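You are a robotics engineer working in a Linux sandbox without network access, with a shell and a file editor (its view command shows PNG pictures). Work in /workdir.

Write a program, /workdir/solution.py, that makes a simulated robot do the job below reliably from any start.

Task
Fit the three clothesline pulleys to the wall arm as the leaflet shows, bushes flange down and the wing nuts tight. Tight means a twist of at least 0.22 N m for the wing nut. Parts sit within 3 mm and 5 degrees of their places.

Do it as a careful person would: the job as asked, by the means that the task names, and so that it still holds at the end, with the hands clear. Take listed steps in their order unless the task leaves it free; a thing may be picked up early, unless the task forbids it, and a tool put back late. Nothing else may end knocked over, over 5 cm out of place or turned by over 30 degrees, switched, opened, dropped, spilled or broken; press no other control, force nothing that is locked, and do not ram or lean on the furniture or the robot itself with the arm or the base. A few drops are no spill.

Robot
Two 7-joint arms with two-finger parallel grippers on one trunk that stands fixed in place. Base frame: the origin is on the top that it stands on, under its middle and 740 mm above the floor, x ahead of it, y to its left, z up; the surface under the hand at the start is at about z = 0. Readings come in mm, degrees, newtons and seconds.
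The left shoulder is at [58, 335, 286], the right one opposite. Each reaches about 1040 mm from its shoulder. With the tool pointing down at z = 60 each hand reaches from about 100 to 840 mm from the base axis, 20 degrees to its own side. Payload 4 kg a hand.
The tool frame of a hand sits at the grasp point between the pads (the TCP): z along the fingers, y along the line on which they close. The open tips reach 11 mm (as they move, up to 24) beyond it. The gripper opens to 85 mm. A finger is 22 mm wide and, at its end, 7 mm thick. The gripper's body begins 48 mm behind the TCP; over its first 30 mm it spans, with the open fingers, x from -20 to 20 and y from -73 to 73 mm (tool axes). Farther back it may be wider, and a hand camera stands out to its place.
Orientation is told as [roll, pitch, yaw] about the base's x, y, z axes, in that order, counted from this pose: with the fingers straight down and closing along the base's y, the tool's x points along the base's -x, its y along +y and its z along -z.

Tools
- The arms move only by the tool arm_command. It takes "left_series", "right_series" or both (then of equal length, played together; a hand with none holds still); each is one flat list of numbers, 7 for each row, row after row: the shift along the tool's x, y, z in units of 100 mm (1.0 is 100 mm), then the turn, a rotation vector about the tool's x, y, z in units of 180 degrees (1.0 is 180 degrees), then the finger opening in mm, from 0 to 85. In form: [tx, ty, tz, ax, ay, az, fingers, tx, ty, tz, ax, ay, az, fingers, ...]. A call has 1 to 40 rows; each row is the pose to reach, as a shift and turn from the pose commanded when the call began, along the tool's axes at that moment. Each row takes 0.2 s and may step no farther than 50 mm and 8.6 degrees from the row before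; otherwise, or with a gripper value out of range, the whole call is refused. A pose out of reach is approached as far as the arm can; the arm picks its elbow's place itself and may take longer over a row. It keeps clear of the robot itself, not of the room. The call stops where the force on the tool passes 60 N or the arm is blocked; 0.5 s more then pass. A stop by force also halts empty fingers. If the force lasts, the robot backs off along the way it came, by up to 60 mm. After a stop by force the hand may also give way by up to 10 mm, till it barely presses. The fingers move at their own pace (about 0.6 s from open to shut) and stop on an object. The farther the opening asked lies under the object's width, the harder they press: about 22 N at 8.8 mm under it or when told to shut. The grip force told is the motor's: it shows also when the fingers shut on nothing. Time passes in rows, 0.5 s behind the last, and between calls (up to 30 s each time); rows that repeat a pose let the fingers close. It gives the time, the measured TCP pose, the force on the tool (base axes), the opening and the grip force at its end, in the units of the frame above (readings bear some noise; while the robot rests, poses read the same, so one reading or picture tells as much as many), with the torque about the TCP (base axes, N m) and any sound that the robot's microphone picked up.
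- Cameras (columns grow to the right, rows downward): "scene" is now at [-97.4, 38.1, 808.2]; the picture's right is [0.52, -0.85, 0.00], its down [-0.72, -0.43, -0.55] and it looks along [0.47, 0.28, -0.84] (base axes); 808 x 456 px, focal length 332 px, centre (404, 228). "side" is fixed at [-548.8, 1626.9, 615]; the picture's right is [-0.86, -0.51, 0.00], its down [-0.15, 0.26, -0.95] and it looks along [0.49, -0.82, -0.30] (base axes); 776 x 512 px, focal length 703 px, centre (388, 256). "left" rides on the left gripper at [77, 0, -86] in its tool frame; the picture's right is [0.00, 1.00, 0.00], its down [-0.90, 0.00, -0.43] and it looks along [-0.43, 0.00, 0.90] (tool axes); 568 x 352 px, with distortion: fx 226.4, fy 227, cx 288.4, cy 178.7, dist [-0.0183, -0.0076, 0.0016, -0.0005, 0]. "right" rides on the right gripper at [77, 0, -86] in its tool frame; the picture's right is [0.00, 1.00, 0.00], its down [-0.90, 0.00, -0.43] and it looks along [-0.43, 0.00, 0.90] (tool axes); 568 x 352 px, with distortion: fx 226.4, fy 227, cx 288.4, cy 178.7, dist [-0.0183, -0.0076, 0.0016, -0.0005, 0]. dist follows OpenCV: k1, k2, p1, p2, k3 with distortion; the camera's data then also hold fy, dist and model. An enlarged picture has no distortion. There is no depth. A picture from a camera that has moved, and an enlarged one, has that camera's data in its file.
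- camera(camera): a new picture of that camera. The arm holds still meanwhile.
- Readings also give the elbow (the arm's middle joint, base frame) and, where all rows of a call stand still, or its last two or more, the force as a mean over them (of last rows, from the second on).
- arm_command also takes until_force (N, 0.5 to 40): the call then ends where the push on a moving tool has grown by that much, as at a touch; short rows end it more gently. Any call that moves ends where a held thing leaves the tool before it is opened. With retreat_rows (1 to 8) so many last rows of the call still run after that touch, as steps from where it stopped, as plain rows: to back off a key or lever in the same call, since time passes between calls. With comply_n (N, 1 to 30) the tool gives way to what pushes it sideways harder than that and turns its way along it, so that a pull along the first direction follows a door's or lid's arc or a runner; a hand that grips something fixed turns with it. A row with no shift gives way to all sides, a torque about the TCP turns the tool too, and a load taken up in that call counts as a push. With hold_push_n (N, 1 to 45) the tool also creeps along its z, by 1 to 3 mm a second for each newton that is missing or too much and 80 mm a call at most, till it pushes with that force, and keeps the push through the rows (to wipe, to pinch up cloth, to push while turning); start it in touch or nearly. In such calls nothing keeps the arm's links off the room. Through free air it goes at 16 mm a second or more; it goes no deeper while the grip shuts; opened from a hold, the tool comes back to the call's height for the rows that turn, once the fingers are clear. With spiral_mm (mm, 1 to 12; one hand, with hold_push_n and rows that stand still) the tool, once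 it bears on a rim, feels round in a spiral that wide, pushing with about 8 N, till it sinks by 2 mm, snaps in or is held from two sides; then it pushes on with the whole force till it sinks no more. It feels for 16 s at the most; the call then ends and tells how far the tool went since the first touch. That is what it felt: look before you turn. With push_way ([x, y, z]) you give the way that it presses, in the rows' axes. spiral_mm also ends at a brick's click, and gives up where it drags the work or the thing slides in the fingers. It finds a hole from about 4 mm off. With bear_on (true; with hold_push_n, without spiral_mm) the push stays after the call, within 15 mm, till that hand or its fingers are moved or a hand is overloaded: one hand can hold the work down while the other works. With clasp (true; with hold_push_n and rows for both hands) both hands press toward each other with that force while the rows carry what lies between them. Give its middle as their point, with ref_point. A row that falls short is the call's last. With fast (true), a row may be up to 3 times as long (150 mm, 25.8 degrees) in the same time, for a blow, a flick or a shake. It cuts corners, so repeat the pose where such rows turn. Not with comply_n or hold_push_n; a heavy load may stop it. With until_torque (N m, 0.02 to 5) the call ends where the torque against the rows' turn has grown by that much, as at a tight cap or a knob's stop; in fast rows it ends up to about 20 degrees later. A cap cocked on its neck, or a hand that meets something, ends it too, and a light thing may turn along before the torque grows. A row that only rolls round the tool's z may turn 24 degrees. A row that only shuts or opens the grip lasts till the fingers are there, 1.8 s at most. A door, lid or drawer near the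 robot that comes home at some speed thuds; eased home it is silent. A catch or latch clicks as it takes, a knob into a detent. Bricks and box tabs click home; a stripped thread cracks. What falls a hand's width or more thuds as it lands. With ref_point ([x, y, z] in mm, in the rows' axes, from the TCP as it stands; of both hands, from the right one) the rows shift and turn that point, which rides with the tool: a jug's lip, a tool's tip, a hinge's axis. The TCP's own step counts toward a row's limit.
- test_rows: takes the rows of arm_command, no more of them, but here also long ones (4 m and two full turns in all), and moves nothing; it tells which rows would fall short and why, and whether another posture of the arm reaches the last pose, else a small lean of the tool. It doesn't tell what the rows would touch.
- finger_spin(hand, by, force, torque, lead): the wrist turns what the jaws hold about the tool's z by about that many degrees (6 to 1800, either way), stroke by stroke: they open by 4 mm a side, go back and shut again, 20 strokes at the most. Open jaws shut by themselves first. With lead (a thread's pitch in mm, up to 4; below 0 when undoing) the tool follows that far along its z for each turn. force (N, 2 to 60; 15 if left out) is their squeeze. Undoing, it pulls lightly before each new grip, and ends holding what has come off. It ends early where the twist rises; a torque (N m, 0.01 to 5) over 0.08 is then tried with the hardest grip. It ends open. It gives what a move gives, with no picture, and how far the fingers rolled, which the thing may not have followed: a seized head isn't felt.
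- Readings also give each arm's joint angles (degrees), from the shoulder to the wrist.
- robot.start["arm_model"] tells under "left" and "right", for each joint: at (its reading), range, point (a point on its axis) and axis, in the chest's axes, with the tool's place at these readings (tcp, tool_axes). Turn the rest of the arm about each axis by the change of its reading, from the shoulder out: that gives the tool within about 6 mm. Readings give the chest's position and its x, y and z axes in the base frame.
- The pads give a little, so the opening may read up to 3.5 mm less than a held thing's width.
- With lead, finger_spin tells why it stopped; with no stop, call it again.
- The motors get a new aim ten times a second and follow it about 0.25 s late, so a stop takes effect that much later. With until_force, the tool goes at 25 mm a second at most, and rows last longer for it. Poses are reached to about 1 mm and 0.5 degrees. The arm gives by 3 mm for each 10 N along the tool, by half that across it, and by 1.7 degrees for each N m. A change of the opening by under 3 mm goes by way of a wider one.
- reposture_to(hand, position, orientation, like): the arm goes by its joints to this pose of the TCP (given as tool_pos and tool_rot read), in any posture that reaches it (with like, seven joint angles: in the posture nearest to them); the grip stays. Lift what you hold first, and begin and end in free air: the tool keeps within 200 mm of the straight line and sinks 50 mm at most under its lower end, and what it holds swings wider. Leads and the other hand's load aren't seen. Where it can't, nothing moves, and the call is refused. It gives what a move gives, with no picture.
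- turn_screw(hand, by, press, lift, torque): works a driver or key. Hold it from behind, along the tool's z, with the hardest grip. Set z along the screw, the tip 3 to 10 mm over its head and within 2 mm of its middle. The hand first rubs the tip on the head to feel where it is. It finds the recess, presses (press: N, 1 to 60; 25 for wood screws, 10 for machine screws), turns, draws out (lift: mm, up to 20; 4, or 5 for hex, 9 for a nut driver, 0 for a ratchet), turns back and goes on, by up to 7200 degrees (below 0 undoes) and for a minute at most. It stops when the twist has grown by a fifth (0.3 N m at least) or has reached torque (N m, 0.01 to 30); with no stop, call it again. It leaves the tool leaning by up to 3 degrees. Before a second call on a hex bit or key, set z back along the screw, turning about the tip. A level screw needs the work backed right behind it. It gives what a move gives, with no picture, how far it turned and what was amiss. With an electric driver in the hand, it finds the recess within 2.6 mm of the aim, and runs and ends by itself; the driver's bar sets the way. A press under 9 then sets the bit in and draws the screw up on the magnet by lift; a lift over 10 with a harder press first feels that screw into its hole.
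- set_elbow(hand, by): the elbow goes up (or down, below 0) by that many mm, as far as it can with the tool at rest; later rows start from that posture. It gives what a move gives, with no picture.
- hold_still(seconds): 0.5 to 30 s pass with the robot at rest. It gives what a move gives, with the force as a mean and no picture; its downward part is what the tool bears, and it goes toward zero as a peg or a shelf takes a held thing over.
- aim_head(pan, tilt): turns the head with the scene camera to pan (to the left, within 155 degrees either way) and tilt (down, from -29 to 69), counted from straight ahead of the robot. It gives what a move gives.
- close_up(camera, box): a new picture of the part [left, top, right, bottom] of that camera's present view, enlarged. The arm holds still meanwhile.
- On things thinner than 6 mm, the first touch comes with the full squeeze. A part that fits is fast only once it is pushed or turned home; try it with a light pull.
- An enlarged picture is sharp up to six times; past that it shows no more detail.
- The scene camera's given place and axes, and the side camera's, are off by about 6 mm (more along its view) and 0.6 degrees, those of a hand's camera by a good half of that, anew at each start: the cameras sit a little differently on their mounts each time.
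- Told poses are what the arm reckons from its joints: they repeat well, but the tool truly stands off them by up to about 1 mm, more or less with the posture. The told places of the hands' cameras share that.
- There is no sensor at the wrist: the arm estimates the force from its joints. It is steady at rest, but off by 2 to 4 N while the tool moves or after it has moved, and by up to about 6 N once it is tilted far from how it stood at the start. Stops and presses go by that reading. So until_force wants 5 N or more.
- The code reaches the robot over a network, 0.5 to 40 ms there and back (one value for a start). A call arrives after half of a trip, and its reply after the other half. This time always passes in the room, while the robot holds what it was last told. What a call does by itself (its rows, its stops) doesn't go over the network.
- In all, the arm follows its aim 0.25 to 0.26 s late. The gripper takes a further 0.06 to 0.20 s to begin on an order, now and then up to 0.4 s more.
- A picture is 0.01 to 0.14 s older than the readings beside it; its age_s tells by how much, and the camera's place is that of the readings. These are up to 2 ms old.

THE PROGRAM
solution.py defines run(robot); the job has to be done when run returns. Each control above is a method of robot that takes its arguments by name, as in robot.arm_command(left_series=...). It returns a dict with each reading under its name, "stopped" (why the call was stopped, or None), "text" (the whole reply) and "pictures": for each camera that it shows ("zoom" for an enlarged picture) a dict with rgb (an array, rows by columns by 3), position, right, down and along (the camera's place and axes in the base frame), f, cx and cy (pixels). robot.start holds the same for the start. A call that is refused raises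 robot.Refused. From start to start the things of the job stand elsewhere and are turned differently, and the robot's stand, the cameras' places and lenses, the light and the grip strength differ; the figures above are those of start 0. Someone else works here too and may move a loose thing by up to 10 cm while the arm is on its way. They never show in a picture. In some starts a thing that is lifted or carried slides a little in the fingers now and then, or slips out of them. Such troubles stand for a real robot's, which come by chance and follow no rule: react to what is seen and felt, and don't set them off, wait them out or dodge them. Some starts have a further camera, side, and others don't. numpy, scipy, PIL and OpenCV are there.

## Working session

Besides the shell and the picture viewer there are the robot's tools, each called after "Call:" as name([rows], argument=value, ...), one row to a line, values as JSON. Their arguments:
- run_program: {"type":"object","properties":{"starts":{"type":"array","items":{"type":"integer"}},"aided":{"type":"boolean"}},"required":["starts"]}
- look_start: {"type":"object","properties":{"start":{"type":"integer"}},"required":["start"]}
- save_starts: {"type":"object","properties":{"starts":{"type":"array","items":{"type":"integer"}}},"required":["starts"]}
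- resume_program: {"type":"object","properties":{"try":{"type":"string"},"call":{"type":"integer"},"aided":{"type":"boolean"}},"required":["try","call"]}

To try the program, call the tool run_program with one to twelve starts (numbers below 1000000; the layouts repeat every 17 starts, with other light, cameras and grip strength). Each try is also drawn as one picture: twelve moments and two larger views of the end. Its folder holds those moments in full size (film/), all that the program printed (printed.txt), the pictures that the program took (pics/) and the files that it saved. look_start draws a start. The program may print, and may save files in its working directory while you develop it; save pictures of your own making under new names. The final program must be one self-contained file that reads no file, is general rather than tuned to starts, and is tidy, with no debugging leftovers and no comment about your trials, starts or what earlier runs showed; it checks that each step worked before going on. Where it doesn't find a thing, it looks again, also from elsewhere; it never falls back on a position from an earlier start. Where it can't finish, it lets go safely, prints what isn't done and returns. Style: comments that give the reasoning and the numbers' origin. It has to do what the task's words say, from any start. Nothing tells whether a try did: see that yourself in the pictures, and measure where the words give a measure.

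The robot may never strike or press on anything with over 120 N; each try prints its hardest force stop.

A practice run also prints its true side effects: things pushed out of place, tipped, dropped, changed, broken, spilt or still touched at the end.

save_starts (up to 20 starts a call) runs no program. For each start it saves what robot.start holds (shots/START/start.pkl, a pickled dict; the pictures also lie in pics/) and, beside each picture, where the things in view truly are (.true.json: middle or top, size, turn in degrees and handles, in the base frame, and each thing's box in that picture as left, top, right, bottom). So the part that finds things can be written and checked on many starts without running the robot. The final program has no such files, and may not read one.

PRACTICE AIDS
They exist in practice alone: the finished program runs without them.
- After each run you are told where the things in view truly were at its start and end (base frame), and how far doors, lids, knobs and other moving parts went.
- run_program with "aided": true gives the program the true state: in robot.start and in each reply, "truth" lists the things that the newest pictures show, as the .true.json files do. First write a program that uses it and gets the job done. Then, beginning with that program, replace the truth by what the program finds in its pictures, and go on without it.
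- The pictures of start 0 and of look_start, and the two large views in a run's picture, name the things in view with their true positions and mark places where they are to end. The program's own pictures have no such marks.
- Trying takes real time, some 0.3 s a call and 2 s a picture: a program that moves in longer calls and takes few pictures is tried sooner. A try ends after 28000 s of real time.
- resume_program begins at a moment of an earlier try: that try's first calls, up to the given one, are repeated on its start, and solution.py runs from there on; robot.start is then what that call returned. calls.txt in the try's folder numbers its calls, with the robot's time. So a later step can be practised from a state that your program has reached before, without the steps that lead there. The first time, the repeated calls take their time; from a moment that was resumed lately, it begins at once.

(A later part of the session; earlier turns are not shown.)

```bash
cd /workdir && cat src/40_body.py src/50_world.py
```

```text
# ---------------------------------------------------------------------------
# The robot's body: joint angles for a pose, and the room that an arm takes up.
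# ---------------------------------------------------------------------------

# From robot.start["arm_model"], without the joints' sideways offsets of about 10 mm. That is
# close enough to judge reach and clearance; the robot itself finds the exact angles.
SHOULDERS = {"left": np.array([60.0, 330.0, 286.0]), "right": np.array([60.0, -330.0, 286.0])}
UPPER_ARM, FOREARM, WRIST_TO_TCP = 420.8, 314.3, 309.5
JOINT_SENSE = {"left": np.array([-1, 1, 1, 1, 1, 1, 1]), "right": np.array([1, 1, -1, 1, -1, 1, -1])}
# Well inside the joints' ranges, so that the small moves at a pose meet no limit.
JOINTS_LOW = np.array([-160, -100, -150, 22, -150, 12, -145])
JOINTS_HIGH = np.array([160, 100, 150, 142, 150, 110, 145])
PAD_HALF_WIDTH = 11.0
LINK_BALLS = 16  # so many of an arm's balls stand for its two long links; the hand's follow


def frames(positions, axes):
    poses = np.tile(np.eye(4), (len(positions), 1, 1))
    poses[:, :3, 3], poses[:, :3, :3] = positions, axes
    return poses


def swing(about_z, about_y):
    return Rotation.from_euler("ZY", np.c_[about_z, about_y], degrees=True).as_matrix()


def bearings(vectors):
    """The two angles of the swing that turns z onto each unit vector."""
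    return heading(vectors.T), np.degrees(np.arccos(np.clip(vectors[:, 2], -1, 1)))


def arm_at(hand, joints):
    """The elbow's places and the tool's poses for rows of joint angles."""
    angle = (joints * JOINT_SENSE[hand]).T
    upper = swing(angle[0], angle[1])
    fore = upper @ swing(angle[2], angle[3])
    tool = fore @ swing(angle[4], angle[5]) @ swing(angle[6] + 180, 0 * angle[6])
    elbows = SHOULDERS[hand] + UPPER_ARM * upper[:, :, 2]
    return elbows, frames(elbows + FOREARM * fore[:, :, 2] + WRIST_TO_TCP * tool[:, :, 2], tool)


def joints_for(hand, poses, swivel=0.0):
    """Joint angles for each tool pose, with the elbow swung by swivel from straight up."""
    reach = poses[:, :3, 3] - WRIST_TO_TCP * poses[:, :3, 2] - SHOULDERS[hand]
    distance, way = length(reach)[:, None], unit(reach)
    along = np.clip((UPPER_ARM ** 2 - FOREARM ** 2 + distance ** 2) / (2 * distance), -UPPER_ARM, UPPER_ARM)
    up = unit(Z - way * way[:, 2:])
    aside = np.cos(np.radians(swivel)) * up + np.sin(np.radians(swivel)) * np.cross(way, up)
    elbows = way * along + aside * np.sqrt(UPPER_ARM ** 2 - along ** 2)
    angles, axes = [], np.eye(3)[None]
    for link in (unit(elbows), unit(reach - elbows), poses[:, :3, 2]):
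        angles += bearings((link[:, None] @ axes)[:, 0])
        if len(angles) == 2:
            # An elbow behind the shoulder leans back, rather than the arm turning round.
            behind = (elbows[:, :2] * way[:, :2]).sum(1) < 0
            angles = [wrapped(angles[0] + 180 * behind), np.where(behind, -angles[1], angles[1])]
        axes = axes @ swing(*angles[-2:])
    angles.append(heading(-(poses[:, None, :3, 0] @ axes)[:, 0].T))
    return np.transpose(angles) * JOINT_SENSE[hand]


def in_range(joints):
    return np.all((joints >= JOINTS_LOW) & (joints <= JOINTS_HIGH), -1)


def tip_reach(opening):
    """How far the finger tips stand beyond the TCP: 11 mm when open, 24 when shut.

    Between these they move on the arc of their links, which are 57 mm long.
    """
    return 11 + (np.sqrt(57.15 ** 2 - (opening / 2 - 4.9) ** 2) - 43) * 13 / 14.1


def balls_along(start, end, radius):
    """Balls (x, y, z, radius) that fill a rod."""
    count = 2 + int(length(np.subtract(end, start)) / radius)
    return np.c_[np.linspace(start, end, count), np.full(count, radius)]


@lru_cache(64)
def hand_balls(opening):
    """The hand in its tool frame: the told sizes, and beyond them what the cameras show."""
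    tip, gap = tip_reach(opening), opening / 2
    rods = [((0, 0, -85), (0, 0, -140), 40), ((0, 0, -170), (0, 0, -WRIST_TO_TCP), 48),
            ((76, 0, -92), (45, 0, -125), 24), ((-38, 0, -88), (-38, 0, -120), 22),
            ((55, -28, -175), (55, 28, -175), 26)]
    for side in (-1, 1):
        rods += [((-7, side * (gap + 4), tip - z), (7, side * (gap + 4), tip - z), 4) for z in (4, 11)]
        rods += [((-5, side * (gap + 6), tip - z), (5, side * (gap + 6), tip - z), 7) for z in (21, 32)]
        rods += [((0, side * (gap + 12), tip - 48), (0, side * (36 + gap * 0.4), -72), 17)]
    return np.vstack([balls_along(*rod) for rod in rods])


def arm_balls(hand, elbows, poses, carried):
    """For each posture, the balls of both long links and those carried in the tool's frame."""
    share = np.linspace(0, 1, LINK_BALLS // 2)[:, None]
    wrists = poses[:, :3, 3] - WRIST_TO_TCP * poses[:, :3, 2]
    links = [a[:, None] + (b - a)[:, None] * share for a, b in ((SHOULDERS[hand][None], elbows), (elbows, wrists))]
    tool = carried[:, :3] @ poses[:, :3, :3].transpose(0, 2, 1) + poses[:, None, :3, 3]
    radii = np.r_[np.full(LINK_BALLS, 54.0), carried[:, 3]]
    return np.dstack([np.hstack(links + [tool]), np.tile(radii, (len(poses), 1))])


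def pedestal_balls(hand):
    return balls_along(SHOULDERS[hand] * (1, 1, 0), SHOULDERS[hand], 52)


# The mast stands at the origin on a round foot with a bracket, and leans back to the head.
MAST_BALLS = np.vstack([balls_along((0, 0, 0), (0, 0, 40), 56), balls_along((-100, 0, 85), (62, 0, 85), 32),
                        balls_along((-15, 0, 100), (-170, 0, 760), 28), [(-165, 0, 850, 100)]])


# ---------------------------------------------------------------------------
# What is known of the things on the table, and how near the robot comes to them.
# ---------------------------------------------------------------------------


@dataclass(frozen=True, eq=False)
class Kind:
    name: str
    shape: Shape
    half: tuple      # the half sizes of its footprint along x and y, inside the rounding
    rounding: float
    height: float
    period: float    # the turn about its bore that leaves it the same; 0 if it is round
    width: float     # across the fingers, which close along its y
    grip_z: float    # the height on the bore that the tool points at
    depth: float     # how far beyond that point the finger tips reach
    floor_z: float   # the height that the tips stay above
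    seat_z: float    # the height of its base when it is fitted

    def yaws(self, step=15.0):
        """The turns about its bore that leave it the same."""
        return np.arange(0, 360, self.period or step)

    def grip(self, lean):
        """The tool's pose in the part's frame, leaning about the line on which the fingers close."""
        axes = turn(lean * Y) @ FINGERS_DOWN
        corner = PAD_HALF_WIDTH * abs(axes[0, 2])
        depth = min(self.depth, (self.grip_z - self.floor_z - corner) / -axes[2, 2])
        return frame(self.grip_z * Z - axes[:, 2] * (tip_reach(self.width) - depth), axes)

    def radius(self):
        return np.hypot(*self.half) + self.rounding

    def balls(self):
        radius = min(self.half) + self.rounding
        end = Y * (max(self.half) + self.rounding - radius)
        return np.vstack([balls_along(z * Z - end, z * Z + end, radius)
                          for z in (min(radius, self.height / 2), max(self.height - radius, self.height / 2))])


# The order is the leaflet's. A bush is held by its barrel, a sheave by both rims, a guard by
# its legs and a nut by its wing tips. The flange lies on the deck and the sheave on the
# flange (3 mm); the guard's plate lies on the bush (24 mm) and the nut on that plate.
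BUSHES = Kind("bush", BUSH, (0, 0), 12, 24, 0, 15, 15, 8, 5, DECK_Z)
SHEAVES = Kind("sheave", SHEAVE, (0, 0), 24, 18, 0, 48, 9, 7.5, 1.5, DECK_Z + 3)
GUARDS = Kind("guard", GUARD, (14, 31.5), 0, 36, 180, 63, 24, 12, 3, DECK_Z + 24 - 31.4)
NUTS = Kind("wing nut", NUT, (0, 11), 10, 22, 180, 41, 15, 7, 3, DECK_Z + 24 + 4.6)
KINDS = (BUSHES, SHEAVES, GUARDS, NUTS)
NUT_START_Z = STUD_TOP_Z - 2.5  # where a nut comes to rest on the stud's chamfer
PITCH = 1.25                    # of the M8 studs

TABLE_HALF = (400, 700)
# The leaflet's board leans back by 145 mm over its height of 262 mm; its prop ends at 193 mm.
LEAFLET_HALF_WIDTH, LEAFLET_TOP, LEAFLET_DEPTH = 210, np.array([145.0, 0.0, 262.0]), 193
# Nothing that lies on the table, wherever it may be put, is higher than the wall plate.
CLUTTER_Z = 82
# How far off a camera may place a thing, from its told errors and its distance to the table.
HEAD_ERROR, HAND_ERROR = 45.0, 10.0


@dataclass(eq=False)
class Part:
    kind: Kind
    pose: np.ndarray

    def middle(self):
        return apply(self.pose, Z * self.kind.height / 2)

    def screen(self):
        return self.kind.shape, self.pose

    def solid(self):
        (x, y), kind = self.kind.half, self.kind
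        return solid(self.pose, (-x, x), (-y, y), (0, kind.height), kind.rounding)


Solid = namedtuple("Solid", "pose half rounding")  # a box, widened all round its z by the rounding


def solid(pose, x_range, y_range, z_range, rounding=0.0):
    low, high = np.transpose([x_range, y_range, z_range])
    return Solid(pose @ frame((low + high) / 2), (high - low) / 2, rounding)


def points_in(box, margin=0.0):
    shares = np.array(list(itertools.product(np.linspace(-1, 1, 4), repeat=3)))
    return apply(box.pose, shares * (box.half + (box.rounding, box.rounding, 0) + margin))


def gaps(balls, solids):
    """The distance from each ball to the nearest solid; below 0 where it is in one."""
    nearest = np.full(balls.shape[:-1], np.inf)
    for box in solids:
        x, y, z = np.moveaxis(np.abs(apply(inverse(box.pose), balls[..., :3])) - box.half, -1, 0)
        nearest = np.minimum(nearest, corner_gap(corner_gap(x, y) - box.rounding, z))
    return nearest - balls[..., 3]


def corner_gap(a, b):
    return np.hypot(np.maximum(a, 0), np.maximum(b, 0)) + np.minimum(np.maximum(a, b), 0)


def ball_gaps(balls, others):
    """The distance from each ball to the nearest of the other balls."""
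    distances = cdist(balls[..., :3].reshape(-1, 3), others[:, :3]) - others[:, 3]
    return distances.min(1).reshape(balls.shape[:-1]) - balls[..., 3]


class World:
    def __init__(self):
        self.table = None     # its middle, with x toward the wall behind the leaflet
        self.leaflet = None   # the middle of its lower edge, with x toward its back
        self.wall_arm = None
        self.wall_arm_sure = False
        self.doubt = HEAD_ERROR  # how far off the leaflet may be
        self.loose = []
        self.fitted = [[], [], []]  # the parts on each stud, with their poses in its frame

    def stud(self, index, z=0.0):
        return self.wall_arm @ frame((STUD_X[index], 0, z))

    def stack(self, index):
        return [Part(part.kind, self.stud(index) @ part.pose) for part in self.fitted[index]]

    def lacking(self, kind):
        return [index for index, parts in enumerate(self.fitted) if len(parts) <= KINDS.index(kind)]

    def of_kind(self, kind):
        return [part for part in self.loose if part.kind is kind]

    def leaflet_solids(self, margin=0.0):
        wide = (-LEAFLET_HALF_WIDTH - margin, LEAFLET_HALF_WIDTH + margin)
        board = self.leaflet @ frame(axes=turn(Y * angle_between(LEAFLET_TOP, Z)))
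        return [solid(board, (-margin, 20), wide, (-margin, length(LEAFLET_TOP) + margin)),
                solid(self.leaflet, (LEAFLET_TOP[0] / 2, LEAFLET_DEPTH + margin), wide, (0, LEAFLET_TOP[2] / 2))]

    def room_solids(self):
        """The leaflet, and the walls along the table's back and its right end."""
        far, (deep, wide) = 2000, np.subtract(TABLE_HALF, HEAD_ERROR)
        return self.leaflet_solids(self.doubt) + [solid(self.table, (deep, far), (-far, far), (0, far)),
                                                  solid(self.table, (-far, far), (-far, -wide), (0, far))]

    def wall_arm_solids(self, but_stud=None):
        solids = [solid(self.wall_arm, (-180, 140), (-27, 27), (0, DECK_Z)),
                  solid(self.wall_arm, (-185, -180), (-45, 45), (0, 80))]
        for index in set(range(3)) - {but_stud}:
            solids += [solid(self.stud(index), (0, 0), (0, 0), (0, STUD_TOP_Z), 4)]
            solids += [part.solid() for part in self.stack(index)]
        return solids

    def clutter_solids(self, but_part=None, but_stud=None):
        return self.wall_arm_solids(but_stud) + [part.solid() for part in self.loose if part is not but_part]
```

```bash
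cd /workdir && cat src/60_robot.py src/70_moves.py
```

```text
# ---------------------------------------------------------------------------
# The robot's controls: cameras and arms.
# ---------------------------------------------------------------------------


class Trouble(Exception):
    """A step did not work out. The job looks again and tries anew."""


class Link:
    """Passes calls on to the robot and keeps the newest of each reading."""

    def __init__(self, robot):
        self.robot = robot
        self.readings = dict(robot.start)

    def call(self, control, **arguments):
        try:
            reply = getattr(self.robot, control)(**arguments)
        except self.robot.Refused as refusal:
            raise Trouble(f"{control} was refused: {refusal}") from refusal
        self.readings.update(reply)
        return reply


class HandCamera:
    """Takes enlarged pictures only, as these have no distortion."""

    def __init__(self, arm):
        self.arm = arm
        self.first = View(arm.link.robot.start["pictures"][arm.hand])
        self.on_hand = inverse(arm.pose()) @ self.first.told
        self.mounting = np.eye(4)
        self.calibrated = False

    def sight(self, tool_pose):
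        return Sight(tool_pose @ self.on_hand @ self.mounting, self.first.f, self.first.centre, self.first.size)

    def cut(self, middle, zoom):
        """A picture of the view about this pixel. Beyond six times it would get no sharper."""
        self.arm.settle()
        extent = np.round(self.first.size / np.clip(zoom, 1, 6))
        low = np.clip(np.round(middle - extent / 2), 0, self.first.size - extent)
        reply = self.arm.link.call("close_up", camera=self.arm.hand, box=[int(v) for v in (*low, *(low + extent))])
        return View(reply["pictures"]["zoom"], self.mounting)

    def whole(self):
        return self.cut(self.first.centre, 1)

    def around(self, point, radius):
        sight = self.sight(self.arm.pose())
        return self.cut(sight.project(point), sight.size[1] / (2 * radius * sight.pixels_per_mm(point)))


class Arm:
    def __init__(self, link, hand):
        self.link, self.hand = link, hand
        # Rows count from the pose last commanded, which the arm trails while it moves or presses.
        self.aim = self.pose()
        self.at_rest = True
        self.fingers = 85.0
        self.load = None  # the part that it holds, with its pose in the tool's frame
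        self.camera = HandCamera(self)

    def reading(self, name):
        return np.array(self.link.readings[f"{self.hand}_{name}"], float)

    def pose(self):
        axes = Rotation.from_euler("xyz", self.reading("tool_rot"), degrees=True).as_matrix()
        return frame(self.reading("tool_pos"), axes @ FINGERS_DOWN)

    def joints(self):
        return self.reading("joint angles")

    def opening(self):
        return float(self.reading("opening"))

    def carried_balls(self):
        return carried_balls(self.opening(), self.load)

    def balls(self):
        links = arm_balls(self.hand, self.reading("elbow")[None], self.pose()[None], self.carried_balls())
        return np.vstack([links[0], pedestal_balls(self.hand)])

    def held(self):
        """Its load, with its pose in the base frame."""
        return Part(self.load.kind, self.pose() @ self.load.pose)

    def finger_screen(self):
        """The fingers as a (shape, pose) that hides what lies behind them."""
        gap, tip = self.opening() / 2, tip_reach(self.opening())
        return Shape(*[block((-11.5, 11.5), sorted((side * (gap + 0.2), side * (gap + 9))), (tip - 60, tip + 0.5))
                       for side in (1, -1)]), self.pose()

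    def settle(self):
        """Lets the arm come to rest in free air, so that the next move makes up for its error."""
        if not self.at_rest:
            self.link.call("hold_still", seconds=0.5)
            self.aim, self.at_rest = self.pose(), True

    def conclude(self, reply, goal, by_touch=False):
        """Notes where a move has left the arm; tells whether it ended early."""
        stopped = bool(reply["stopped"])
        # The arm keeps within 1 mm and 0.5 degrees of its aim, and gives 3 mm for each 10 N.
        error = inverse(goal) @ self.pose()
        short = length(error[:3, 3]) > 8 or length(turn_of(error[:3, :3])) > 4
        self.aim, self.at_rest = self.pose() if stopped or short else goal, False
        if self.load and self.opening() < self.load.kind.width - 6:
            raise Trouble(f"the {self.load.kind.name} has left the {self.hand} hand")
        if (stopped and not by_touch) or (short and not stopped):
            raise Trouble(f"the {self.hand} arm did not get there: {reply['stopped'] or 'out of reach'}")
        return stopped

    def follow(self, poses, **feeling):
        """Runs a row for each pose; tells whether they ended early."""
        series = []
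        for pose in poses:
            step = inverse(self.aim) @ pose
            series += [*step[:3, 3] / 100, *turn_of(step[:3, :3]) / 180, self.fingers]
        reply = self.link.call("arm_command", **{f"{self.hand}_series": [float(v) for v in series]}, **feeling)
        return self.conclude(reply, poses[-1], bool(feeling))

    def move(self, *goals, stride=20.0, **feeling):
        """Goes straight from goal to goal, by stride mm and 8 degrees a row at the most."""
        poses = [self.aim]
        for goal in goals:
            start = poses[-1]
            step = inverse(start) @ goal
            shift, vector = step[:3, 3], turn_of(step[:3, :3])
            count = 1 + int(max(length(shift) / stride, length(vector) / 8))
            poses += [start @ frame(shift * k / count, turn(vector * k / count)) for k in range(1, count + 1)]
        return any(self.follow(poses[first:first + 40], **feeling) for first in range(1, len(poses), 40))

    def feel(self, *goals, stride=5.0):
        """Goes slowly; tells whether it touched something. The force reading errs by up to 4 N."""
        return self.move(*goals, stride=stride, until_force=9.0)

    def swing(self, pivot, angle, **feeling):
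        """Turns the hand about the upright through the pivot."""
        count = 1 + int(abs(angle) / 8)
        return self.follow([turned_about(self.aim, pivot, Z * angle * k / count) for k in range(1, count + 1)], **feeling)

    def roll(self, angle, **feeling):
        """Turns the hand about its own z; a positive angle tightens a nut."""
        # The last joint makes 70 degrees a second; beyond that the whole arm would swing along.
        count = 1 + int(abs(angle) / 12)
        return self.follow([self.aim @ upright(0, 0, 0, angle * k / count) for k in range(1, count + 1)], **feeling)

    def set_fingers(self, opening):
        opening = min(opening, 85.0)
        if opening != self.fingers:
            self.fingers = opening
            self.follow([self.aim])

    def reposture(self, goal, joints):
        angles = Rotation.from_matrix(goal[:3, :3] @ FINGERS_DOWN).as_euler("xyz", degrees=True)
        reply = self.link.call("reposture_to", hand=self.hand, position=goal[:3, 3].tolist(),
                               orientation=angles.tolist(), like=joints.tolist())
        self.conclude(reply, goal)


def carried_balls(opening, load):
    """The balls of a hand and of the part that it holds, in the tool's frame."""
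    if not load:
        return hand_balls(opening)
    held = load.kind.balls()
    return np.vstack([hand_balls(opening), np.c_[apply(load.pose, held[:, :3]), held[:, 3]]])


# ---------------------------------------------------------------------------
# Choosing postures, and getting the arms there without touching anything.
# ---------------------------------------------------------------------------

HOVER_Z = CLUTTER_Z + 14  # the lowest point of a hand and its load before and after each descent
JOINT_SPEED = 20.0        # degrees a second, in reposture_to
ROOM_GAP, ARM_GAP = 8.0, 20.0  # the least that is kept from what stands fixed, and from the other arm

# A checked way to work somewhere: the tool's pose there, the pose and joints from which it
# comes down, the balls that the arm passes through, and its drawbacks, counted as seconds.
Stance = namedtuple("Stance", "arm pose hover joints balls cost")


def hover_over(pose, carried):
    lowest = (apply(pose, carried[:, :3])[:, 2] - carried[:, 3]).min()
    return shifted(pose, Z * (HOVER_Z - lowest))


def descent(pose, carried, set_back=0.0):
    """The route straight down to a pose. Its hover may be set back from the camera's side."""
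    above = hover_over(pose, carried)
    heights = np.linspace(0, above[2, 3] - pose[2, 3], 5)
    return [shifted(above, -set_back * np.cross(pose[:3, 1], -Z))] + [shifted(pose, z * Z) for z in heights]


def airy_joints(hand, bearings, radii, heights, rolls):
    """Postures high over the table, with the elbow up and the fingers down."""
    cases = np.array(list(itertools.product(bearings, radii, heights, rolls)))
    poses = [upright(*SHOULDERS[hand][:2], height, bearing) @ frame(radius * X, turn(180 * Z) @ FINGERS_DOWN)
             for bearing, radius, height, _ in cases]
    joints = joints_for(hand, np.array(poses))
    joints[:, 6] = cases[:, 3]
    return joints[in_range(joints)]


def seconds(start, end):
    return np.abs(end - start).max(-1) / JOINT_SPEED


class Mover:
    def __init__(self, world, arms):
        self.world, self.arms = world, arms
        self.last = None    # the stance last gone to
        self.shunned = []   # stances at which something went wrong

    def other(self, arm):
        return self.arms[1 - self.arms.index(arm)]

    def room_gaps(self, arm, balls):
        """For each posture's balls, how far they keep from all that is tall and stands fixed."""
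        # The other arm's shoulder stays where it is, however that arm makes room.
        other = self.other(arm).hand
        fixed = np.vstack([MAST_BALLS, pedestal_balls(other), [*SHOULDERS[other] + 20 * Z, 54 + ARM_GAP]])
        own = ball_gaps(balls[..., LINK_BALLS:, :], pedestal_balls(arm.hand)).min(-1)
        balls = balls[..., 2:, :]  # nor can its own shoulder keep farther off
        return np.minimum(np.minimum(gaps(balls, self.world.room_solids()), ball_gaps(balls, fixed)).min(-1), own)

    def stances(self, arm, routes, opening, clutter, load=None):
        """Checks routes. Each holds a hover pose, the working pose and others that are passed.

        The last joint cannot reach a span of 70 degrees, so poses that are turned by 60 at the
        most from one to the next prove that it can turn through them all.
        """
        routes, found = np.array(routes), []
        carried, hand = carried_balls(opening, load), slice(LINK_BALLS, LINK_BALLS + len(hand_balls(opening)))
        for swivel in (0, -30, 30):
            joints = joints_for(arm.hand, routes.reshape(-1, 4, 4), swivel).reshape(len(routes), -1, 7)
            usable = np.flatnonzero(in_range(joints).all(1))
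            if not usable.size or any(stance.cost < 3 for stance in found):
                continue
            balls = arm_balls(arm.hand, *arm_at(arm.hand, joints[usable].reshape(-1, 7)), carried)
            over_table = (balls[:, hand, 2] - balls[:, hand, 3]).reshape(len(usable), -1).min(1)
            near = gaps(balls[:, hand], clutter).reshape(len(usable), -1).min(1)
            room = self.room_gaps(arm, balls).reshape(len(usable), -1).min(1)
            costs = np.maximum(12 - near, 0) + np.maximum(40 - room, 0) / 5 + abs(swivel) / 10
            for k in np.flatnonzero((over_table > 0) & (near > 1.5) & (room > ROOM_GAP)):
                hover, pose = routes[usable[k], :2]
                found.append(Stance(arm, pose, hover, joints[usable[k], 0], balls.reshape(len(usable), -1, 4)[k], costs[k]))
        return found

    def airy_stances(self, arm, radii, rolls):
        joints = airy_joints(arm.hand, range(-150, 180, 25), radii, (220, 380), rolls)
        elbows, poses = arm_at(arm.hand, joints)
        balls = arm_balls(arm.hand, elbows, poses, arm.carried_balls())
        room = self.room_gaps(arm, balls)
        return [Stance(arm, poses[k], poses[k], joints[k], balls[k], max(40 - room[k], 0) / 2)
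                for k in np.flatnonzero(room > ROOM_GAP)]

    def switch_cost(self, arm):
        """The arm that worked last mostly has to make room for the other."""
        return 7.0 if self.last and self.last.arm is not arm else 0.0

    def effort(self, stance):
        failures = sum(old.arm is stance.arm and seconds(old.joints, stance.joints) < 1 for old in self.shunned)
        return stance.cost + seconds(stance.arm.joints(), stance.joints) + self.switch_cost(stance.arm) + 15 * failures

    def shun_last(self):
        if self.last:
            self.shunned.append(self.last)

    def route(self, stance, others):
        """The quickest row of postures to the stance that avoids these balls; None if there is none."""
        arm, carried = stance.arm, stance.arm.carried_balls()
        postures = [arm.joints(), stance.joints]
        for joints, pose in ((arm.joints(), arm.pose()), (stance.joints, stance.hover)):
            bearings = heading(pose[:3, 3] - SHOULDERS[arm.hand]) + span(20, 20)
            raised = joints_for(arm.hand, np.array([shifted(pose, Z * rise) for rise in (60, 180)]))
            postures += [*raised[in_range(raised)],
                         *airy_joints(arm.hand, bearings, (280, 450), (220, 380), [np.clip(joints[6], -140, 140)])]
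        model_error = np.r_[arm.pose()[:3, 3] - arm_at(arm.hand, postures[0][None])[1][0, :3, 3], 0]

        @lru_cache(None)
        def is_free(first, second):
            # In reposture_to all joints turn evenly; 2.5 degrees are 35 mm at full reach.
            change = postures[second] - postures[first]
            share = np.linspace(0, 1, 4 + int(np.abs(change).max() / 2.5))[:, None]
            balls = arm_balls(arm.hand, *arm_at(arm.hand, postures[first] + change * share), carried)
            if first == 0:
                balls += (1 - share[:, None]) * model_error
            spare = np.array([self.room_gaps(arm, balls) - ROOM_GAP, ball_gaps(balls, others).min(1) - ARM_GAP,
                              (balls[..., 2] - balls[..., 3]).min(1) - CLUTTER_Z - 3])
            # An arm that stands too near to something may leave, but come no nearer.
            allowed = np.minimum(spare[:, :1] - 2, 0) if first == 0 else 0
            return (spare >= allowed).all()

        ways = [(0, *between, 1) for count in range(3)
                for between in itertools.permutations(range(2, len(postures)), count)]
        ways.sort(key=lambda way: sum(1 + seconds(postures[a], postures[b]) for a, b in zip(way, way[1:])))
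        for way in ways:
            if is_free(*way[-2:]) and all(is_free(*ends) for ends in zip(way, way[1:])):
                return [postures[k] for k in way]
        return None

    def run_route(self, arm, postures):
        for start, end in zip(postures, postures[1:]):
            # reposture_to refuses wide arcs: one of 75 degrees stays within its 200 mm.
            count = 1 + int(np.abs(end - start)[:6].max() / 75)
            for joints in np.linspace(start, end, count + 1)[1:]:
                arm.reposture(arm_at(arm.hand, joints[None])[1][0], joints)

    def rise(self, arm):
        hover = hover_over(arm.aim, arm.carried_balls())
        if hover[2, 3] > arm.aim[2, 3] + 6:
            arm.move(hover, stride=12.0)

    def make_room(self, arm, stance):
        """Takes the arm well away from the other's stance; returns the other's route there."""
        self.rise(arm)

        def drawback(parked):
            gap = ball_gaps(stance.balls, parked.balls)
            return self.effort(parked) - np.minimum(gap, 250).mean() / 20 - min(gap.min(), 100) / 5

        for parked in sorted(self.airy_stances(arm, (280, 400), [0]), key=drawback):
            away = ball_gaps(stance.balls, parked.balls).min() > ARM_GAP and self.route(parked, stance.arm.balls())
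            way = away and self.route(stance, parked.balls)
            if way:
                self.run_route(arm, away)
                return way
        raise Trouble(f"there is no free way for the {stance.arm.hand} arm")

    def travel(self, stance):
        """Brings the arm to the stance's hover; the other arm makes room if need be."""
        arm, other, self.last = stance.arm, self.other(stance.arm), stance
        self.rise(arm)
        wide_berth = other.balls() + (0, 0, 0, 2 * ARM_GAP)
        way = ball_gaps(stance.balls, wide_berth).min() > ARM_GAP and self.route(stance, wide_berth)
        self.run_route(arm, way or self.make_room(other, stance))

    def approach(self, stances, look):
        """Goes to the best of stances() and looks, and again if that shows things to be elsewhere."""
        for attempt in range(5):
            stance = min(stances(), key=self.effort, default=None)
            if stance is None:
                raise Trouble("no posture reaches the place")
            step = inverse(stance.arm.pose()) @ stance.hover
            there = length(step[:3, 3]) < 25 and length(turn_of(step[:3, :3])) < 20
            if attempt and there and stance.arm is self.last.arm and seconds(stance.joints, self.last.joints) < 1.3:
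                return stance
            self.travel(stance)
            look(stance.arm)
        raise Trouble("the place is not where it is seen from afar")
```

```bash
cd /workdir && cat src/75_finding.py src/80_survey.py
```

```text
# ---------------------------------------------------------------------------
# Finding things in pictures. The table is blue, and nothing on it is.
# ---------------------------------------------------------------------------

LEAFLET_OUTLINE = np.array([(0, -1, 0), (0, -1, 0) + LEAFLET_TOP / LEAFLET_HALF_WIDTH,
                            (0, 1, 0) + LEAFLET_TOP / LEAFLET_HALF_WIDTH, (0, 1, 0)]) * LEAFLET_HALF_WIDTH
DECK_OUTLINE = np.array([(-180, -27, DECK_Z), (140, -27, DECK_Z), (140, 27, DECK_Z), (-180, 27, DECK_Z)])
LESS_BLUE = 0.18   # grey is about twice this much less blue than the table
GOOD_FIT = 0.45    # the support of a right model is 0.55 to 0.9, that of a wrong one about 0.3
ON_TABLE = (9, 9, 0.5, 0.2, 0.2, 5)  # the leeway of what stands on the table: it may shift and turn


def blueness(levels):
    return levels @ (-1, -1, 2)


def find_table(views):
    """The table's pose: the rectangle of its size that holds the most blue, as seen from above."""
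    cell, half = 20, 1500
    x, y = np.meshgrid(span(half, cell), span(half, cell))
    ground = np.dstack([x, y, 0 * x])
    blue = np.array([view.sample(blueness(view.levels()), ground) for view in views])
    # What lies right before the robot is mostly table, and what lies far off is not.
    near = np.nanpercentile(blue[:, length(ground - 250 * X) < 350], 70)
    far = np.nanmedian(blue[:, length(ground) > 1100])
    votes = np.sign(np.nansum(np.sign(blue - (0.45 * near + 0.55 * far)), 0)).astype(np.float32)
    found = []
    for yaw in span(90, 1.5):
        pixels = (ground @ turn(yaw * Z).T)[..., :2].astype(np.float32) / cell + half / cell
        shares = cv2.blur(cv2.remap(votes, pixels, None, cv2.INTER_LINEAR), [2 * side // cell + 1 for side in TABLE_HALF])
        found.append((shares.max(), upright(0, 0, 0, yaw) @ frame(ground.reshape(-1, 3)[shares.argmax()])))
    share, table = max(found, key=lambda entry: entry[0])
    # The robot stands near the free edge, so the wall is on the far side of the middle.
    return share, table if table[:3, 3] @ table[:3, 0] > 0 else table @ upright(0, 0, 0, 180)


def find_leaflet(view, about, shifts, turns, band):
    yaws = heading(about[:3, 0]) + span(turns, 5)
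    return find_outline(view, view.levels().mean(2), LEAFLET_OUTLINE, 0.3, yaws, apply(about, grid(band, *shifts)), band)


def find_deck(view, about, shifts):
    places = apply(about, grid(12, *shifts))
    return find_outline(view, -blueness(view.levels()), DECK_OUTLINE, 0.15, span(90, 4), places, 12)


def foreground(view, table):
    """Which pixels are not the table's, and each pixel's levels over the table's."""
    rows, columns = np.indices(view.blocked.shape)
    ground = apply(inverse(table), view.on_level(np.dstack([columns, rows]), 0))
    on_table = np.all(np.abs(ground[..., :2]) < TABLE_HALF, -1) & (view.blocked == 0)
    levels = view.levels()
    if on_table.any():
        levels = levels - np.median(levels[on_table], 0)
    return blueness(levels) < -LESS_BLUE, levels


def find_blobs(view, mask, table):
    """The unblocked patches of the mask that could be parts, as (place, pixels), largest first."""
    mask = cv2.morphologyEx(np.uint8(mask & (view.blocked == 0)), cv2.MORPH_CLOSE, np.ones((3, 3)))
    count, labels, stats, middles = cv2.connectedComponentsWithStats(mask)
    places = view.on_level(middles[1:], 10)
    areas = stats[1:, cv2.CC_STAT_AREA] / view.pixels_per_mm(places) ** 2
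    on_table = np.all(np.abs(apply(inverse(table), places)[:, :2]) < np.add(TABLE_HALF, HEAD_ERROR), 1)
    # A nut shows about 300 square mm, a guard up to 3500.
    fitting = np.flatnonzero((areas > 100) & (areas < 9000) & on_table & (view.pixels_per_mm(places) > 0.3))
    return [(places[k], labels == k + 1) for k in fitting[np.argsort(-areas[fitting])]]


def kinds_by_colour(levels):
    """Bushes are orange and guards green; sheaves and nuts have no colour of their own."""
    redness = np.median(levels @ (1, -1, 0))
    return [GUARDS] if redness < -0.1 else [BUSHES] if redness > 0.42 else [SHEAVES, NUTS]


def identify(view, place, kinds, screens):
    """The part of one of these kinds that stands near the place, or None."""
    found = [(*locate(view, kind.shape, upright(*place[:2]), (16 * X, 16 * Y), ON_TABLE, kind.period / 2 * Z, screens), kind)
             for kind in kinds]
    support, pose, kind = max(found, key=lambda entry: entry[0])
    if support < GOOD_FIT:
        return None
    return Part(kind, upright(*pose[:2, 3], 0, heading(pose[:3, 0]) if kind.period else 0))


# ---------------------------------------------------------------------------
# Looking: keeps the world's record true to what the cameras show.
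# ---------------------------------------------------------------------------


class Survey:
    def __init__(self, link, world, mover):
        self.link, self.world, self.mover = link, world, mover
        self.head = link.readings["head pan, tilt"]
        self.cells = grid(25, (TABLE_HALF[0] - 25) * X, (TABLE_HALF[1] - 25) * Y)  # in the table's frame
        self.unseen = np.ones(len(self.cells), bool)

    def block_robot(self, sight, stance=None):
        """Blocks the robot as it stands, or as it would with one arm at the stance."""
        balls = [np.vstack([stance.balls, pedestal_balls(arm.hand)]) if stance and stance.arm is arm else arm.balls()
                 for arm in self.mover.arms]
        sight.block_balls(np.vstack([MAST_BALLS, *balls]))
        return sight

    def block_furniture(self, sight):
        for box in self.world.leaflet_solids(self.world.doubt):
            sight.block(points_in(box))
        for box in self.world.wall_arm_solids():
            sight.block(points_in(box, HAND_ERROR / 2))
        return sight

    def head_view(self, pan):
        self.link.call("aim_head", pan=float(self.head[0] + pan), tilt=float(self.head[1]))
        rows, columns = self.link.robot.start["pictures"]["scene"]["rgb"].shape[:2]
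        reply = self.link.call("close_up", camera="scene", box=[0, 0, columns, rows])
        return self.block_robot(View(reply["pictures"]["zoom"]))

    def find_room(self):
        """Finds table, leaflet and wall arm roughly, with the head."""
        for arm in self.mover.arms:  # above the leaflet, wherever it stands
            arm.move(shifted(arm.aim, Z * max(LEAFLET_TOP[2] + 110 - arm.aim[2, 3], 0)), stride=30.0)
        views = [self.head_view(pan) for pan in (-50, 50, 0)]
        share, table = find_table(views)
        whole = (TABLE_HALF[0] * X, TABLE_HALF[1] * Y)
        for view in reversed(views):
            leaflet_score, leaflet = find_leaflet(view, table, whole, 45, 16)
            view.block(apply(leaflet, LEAFLET_OUTLINE))
            deck_score, deck = find_deck(view, table, whole)
            if share > 0.25 and min(leaflet_score, deck_score) > 0.5:
                self.world.table, self.world.leaflet, self.world.wall_arm = table, leaflet, deck
                return
        self.head = (self.head[0] + 20, self.head[1] - 4)
        raise Trouble("table, leaflet and wall arm are not all seen")

    def go_to_see(self, worth):
        """Takes a hand to the high posture whose sight is worth most for its time; returns that arm."""
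        stances = [stance for arm in self.mover.arms
                   for stance in self.mover.airy_stances(arm, (280, 430, 580), (-120, -60, 0, 60, 120))]
        values = [worth(self.block_robot(stance.arm.camera.sight(stance.pose), stance))
                  / (40 + self.mover.effort(stance)) for stance in stances]
        if max(values, default=0) <= 0:
            return None
        stance = stances[np.argmax(values)]
        self.mover.travel(stance)
        return stance.arm

    def overview(self, points):
        """A hand's picture that shows as many of these points as may be."""
        arm = self.go_to_see(lambda sight: (sight.sees(points, 25).mean() ** 2
                                            * min(sight.pixels_per_mm(points).min(), 0.45)))
        if arm is None:
            raise Trouble("no hand can get a view of the work")
        return self.block_robot(arm.camera.whole())

    def measure_leaflet(self):
        outline = apply(self.world.leaflet, LEAFLET_OUTLINE)
        view = self.overview(np.vstack([np.linspace(a, b, 5) for a, b in zip(outline, np.roll(outline, 1, 0))]))
        score, leaflet = find_leaflet(view, self.world.leaflet, (60 * X, 60 * Y), 5, 12)
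        if score < 0.5:
            raise Trouble("the leaflet is not seen well")
        self.world.leaflet, self.world.doubt = leaflet, HAND_ERROR

    def measure_wall_arm(self):
        """Finds the wall arm from above. It may have been moved by 100 mm since it was last seen."""
        world = self.world
        view = self.overview(apply(world.wall_arm, grid(50, 200 * X, 50 * Y) - 20 * X))
        view.block(apply(world.leaflet, LEAFLET_OUTLINE))
        score, deck = find_deck(view, world.wall_arm, (160 * X, 130 * Y))
        # The deck is the same both ways round; the wall plate tells its ends apart.
        support, pose = max((locate(view, WALL_ARM, deck @ way, (10 * X, 10 * Y), (9, 9, 0.5, 0.1, 0.1, 2))
                             for way in (np.eye(4), upright(-40, 0, 0, 180))), key=lambda entry: entry[0])
        if score < 0.5 or support < GOOD_FIT:
            raise Trouble("the wall arm is not seen well")
        world.wall_arm, world.wall_arm_sure = levelled(pose), True

    def covered(self, sight):
        """The cells of the table on which a part would show well."""
        points = apply(self.world.table, self.cells) + 10 * Z
        return sight.sees(points, 14) & (sight.pixels_per_mm(points) > 0.4)

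    def scan(self, arm):
        """Brings the record of loose parts up to date with this hand's view."""
        world = self.world
        view = self.block_furniture(self.block_robot(arm.camera.whole()))
        self.unseen &= ~self.covered(view)
        mask, levels = foreground(view, world.table)
        for part in list(world.loose):
            if view.sees(part.middle(), part.kind.radius()) and view.pixels_per_mm(part.middle()) > 0.4:
                pixels = view.project(points_in(part.solid())).round().astype(int).clip(0, view.size - 1)
                if mask[pixels[:, 1], pixels[:, 0]].mean() < 0.1:
                    world.loose.remove(part)
                    self.forget(part.middle(), 130)
                    self.unseen &= ~self.covered(view)
        for part in world.loose:
            view.block(points_in(part.solid(), 4))
        for _ in range(20):
            blobs = find_blobs(view, mask, world.table)
            if not blobs:
                break
            place, pixels = blobs[0]
            part = identify(self.block_robot(arm.camera.around(place, 55)), place, kinds_by_colour(levels[pixels]), ())
            if part:
                world.loose = [old for old in world.loose if apart(old.pose, part.pose) > 24] + [part]
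                view.block(points_in(part.solid(), 4))
            if not part or (pixels & (view.blocked == 0)).sum() > 0.8 * pixels.sum():
                view.blocked[pixels] = 1

    def forget(self, point, radius):
        self.unseen |= length((apply(self.world.table, self.cells) - point)[:, :2]) < radius

    def search(self, kind):
        """Looks over the table until enough parts of the kind are known, or all of it is seen."""
        while len(self.world.of_kind(kind)) < len(self.world.lacking(kind)):
            before = self.unseen.sum()
            arm = self.go_to_see(lambda sight: (self.covered(self.block_furniture(sight)) & self.unseen).sum())
            if arm:
                self.scan(arm)
            if self.unseen.sum() >= before:
                self.unseen[:] = True
                if not self.world.of_kind(kind):
                    raise Trouble(f"no {kind.name} is to be seen")
                return

    def calibrate(self, arm):
        """Finds where the hand's camera truly sits, from one part seen from three sides."""
        hand = hand_balls(arm.opening())
        for part in sorted(self.world.loose, key=lambda part: apart(part.pose, arm.pose())):
            routes = [[hover_over(part.pose @ upright(0, 0, 0, yaw + more) @ frame(axes=FINGERS_DOWN), hand)
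                       for more in (0, 0, 45, 90, 135, 180)] for yaw in range(0, 360, 30)]
            stances = self.mover.stances(arm, routes, arm.opening(), [])
            if stances:
                break
        else:
            raise Trouble(f"the {arm.hand} hand has no part to adjust its camera on")
        self.mover.travel(min(stances, key=self.mover.effort))
        sightings = []
        for angle in (0, 90, 90):
            if angle:
                arm.roll(-angle)
            view = arm.camera.around(part.middle(), part.kind.radius() + 22)
            support, pose = locate(view, part.kind.shape, part.pose, (16 * X, 16 * Y), (9, 9, 9, 0.3, 0.3, 5),
                                   8 * Z * bool(part.kind.period), [arm.finger_screen()])
            if support < GOOD_FIT:
                self.world.loose.remove(part)
                self.forget(part.middle(), 130)
                raise Trouble(f"the {part.kind.name} is no longer there")
            sightings.append((view.told, apply(inverse(view.pose), pose[:3, 3])))

        def misses(guess):
            # Over so small a range of distances, a turn of the camera acts as a shift does.
            place = np.r_[guess[3:], 0]
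            return np.concatenate([apply(told, guess[:3] + seen) - place for told, seen in sightings])

        fit = least_squares(misses, np.r_[0, 0, 0, part.pose[:2, 3]])
        if length(fit.fun.reshape(-1, 3)[:, :2]).max() > 1.2:
            raise Trouble("the three views of a part do not agree")
        arm.camera.mounting, arm.camera.calibrated = frame(fit.x[:3]), True

    def screens(self, arm, index):
        """What may hide something on this stud."""
        return [arm.finger_screen()] + [part.screen() for part in self.world.stack(index) + ([arm.held()] if arm.load else [])]

    def refit_wall_arm(self, arm, index):
        """From above a stud: takes the wall arm's turn from its edges, its place from that stud."""
        world = self.world
        view = self.block_robot(arm.camera.whole())
        for part in itertools.chain(*map(world.stack, range(3))):
            view.block(points_in(part.solid(), 2))
        support, pose = locate(view, WALL_ARM, world.stud(1), (8 * X, 8 * Y), (3, 3, 0.3, 0.1, 0.1, 2))
        if support > GOOD_FIT:
            world.wall_arm = upright(*pose[:2, 3], 0, heading(pose[:3, 0]))
            stud = world.stud(index)
            view = arm.camera.around(apply(stud, 42 * Z), 24)
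            support, pose = locate(view, STUD, stud, (6 * X, 6 * Y), (9, 9, 0.1, 0.1, 0.1, 0.1), screens=self.screens(arm, index))
        if support < GOOD_FIT:
            world.wall_arm_sure = False
            raise Trouble("the wall arm is not where it was")
        world.wall_arm = shifted(world.wall_arm, (pose - stud)[:3, 3] * (1, 1, 0))

    def refit_load(self, arm):
        """Measures how the part sits in the fingers. It can slide and tip only between the pads."""
        part, axes, screens = arm.held(), arm.pose()[:3, :3], [arm.finger_screen()]
        view = arm.camera.around(part.middle(), part.kind.radius() + 12)
        x, y, z = axes.T
        firm = locate(view, part.kind.shape, part.pose, (4 * x, 1 * y), (3, 1, 0.1, 0.2, 0.2, 2), screens=screens, axes=axes)
        slid = locate(view, part.kind.shape, part.pose, (8 * x, 1 * y, 8 * z), (3, 1, 3, 1, 6, 2), 24 * y, screens, axes)
        support, pose = slid if slid[0] > firm[0] + 0.05 else firm
        if support < GOOD_FIT:
            raise Trouble(f"the {part.kind.name} does not sit as it should in the fingers")
        arm.load = Part(part.kind, inverse(arm.pose()) @ pose)

    def refit_on_stud(self, arm, index, part, turns=0.0, height_leeway=0.3):
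        """The part (with its pose in the stud's frame) as it is seen there, or None if it is not."""
        stud, kind = self.world.stud(index), part.kind
        pose = stud @ part.pose
        view = arm.camera.around(apply(pose, Z * kind.height / 2), kind.radius() + 12)
        screens = [arm.finger_screen(), (STUD, stud)]
        screens += [other.screen() for other in self.world.stack(index) if other.kind is not kind]
        support, pose = locate(view, kind.shape, pose, (5 * X, 5 * Y), (3, 3, height_leeway, 0.5, 0.5, 5), turns * Z, screens)
        if support < GOOD_FIT or apart(pose, stud) > 3:
            return None
        return Part(kind, inverse(stud) @ pose)
```

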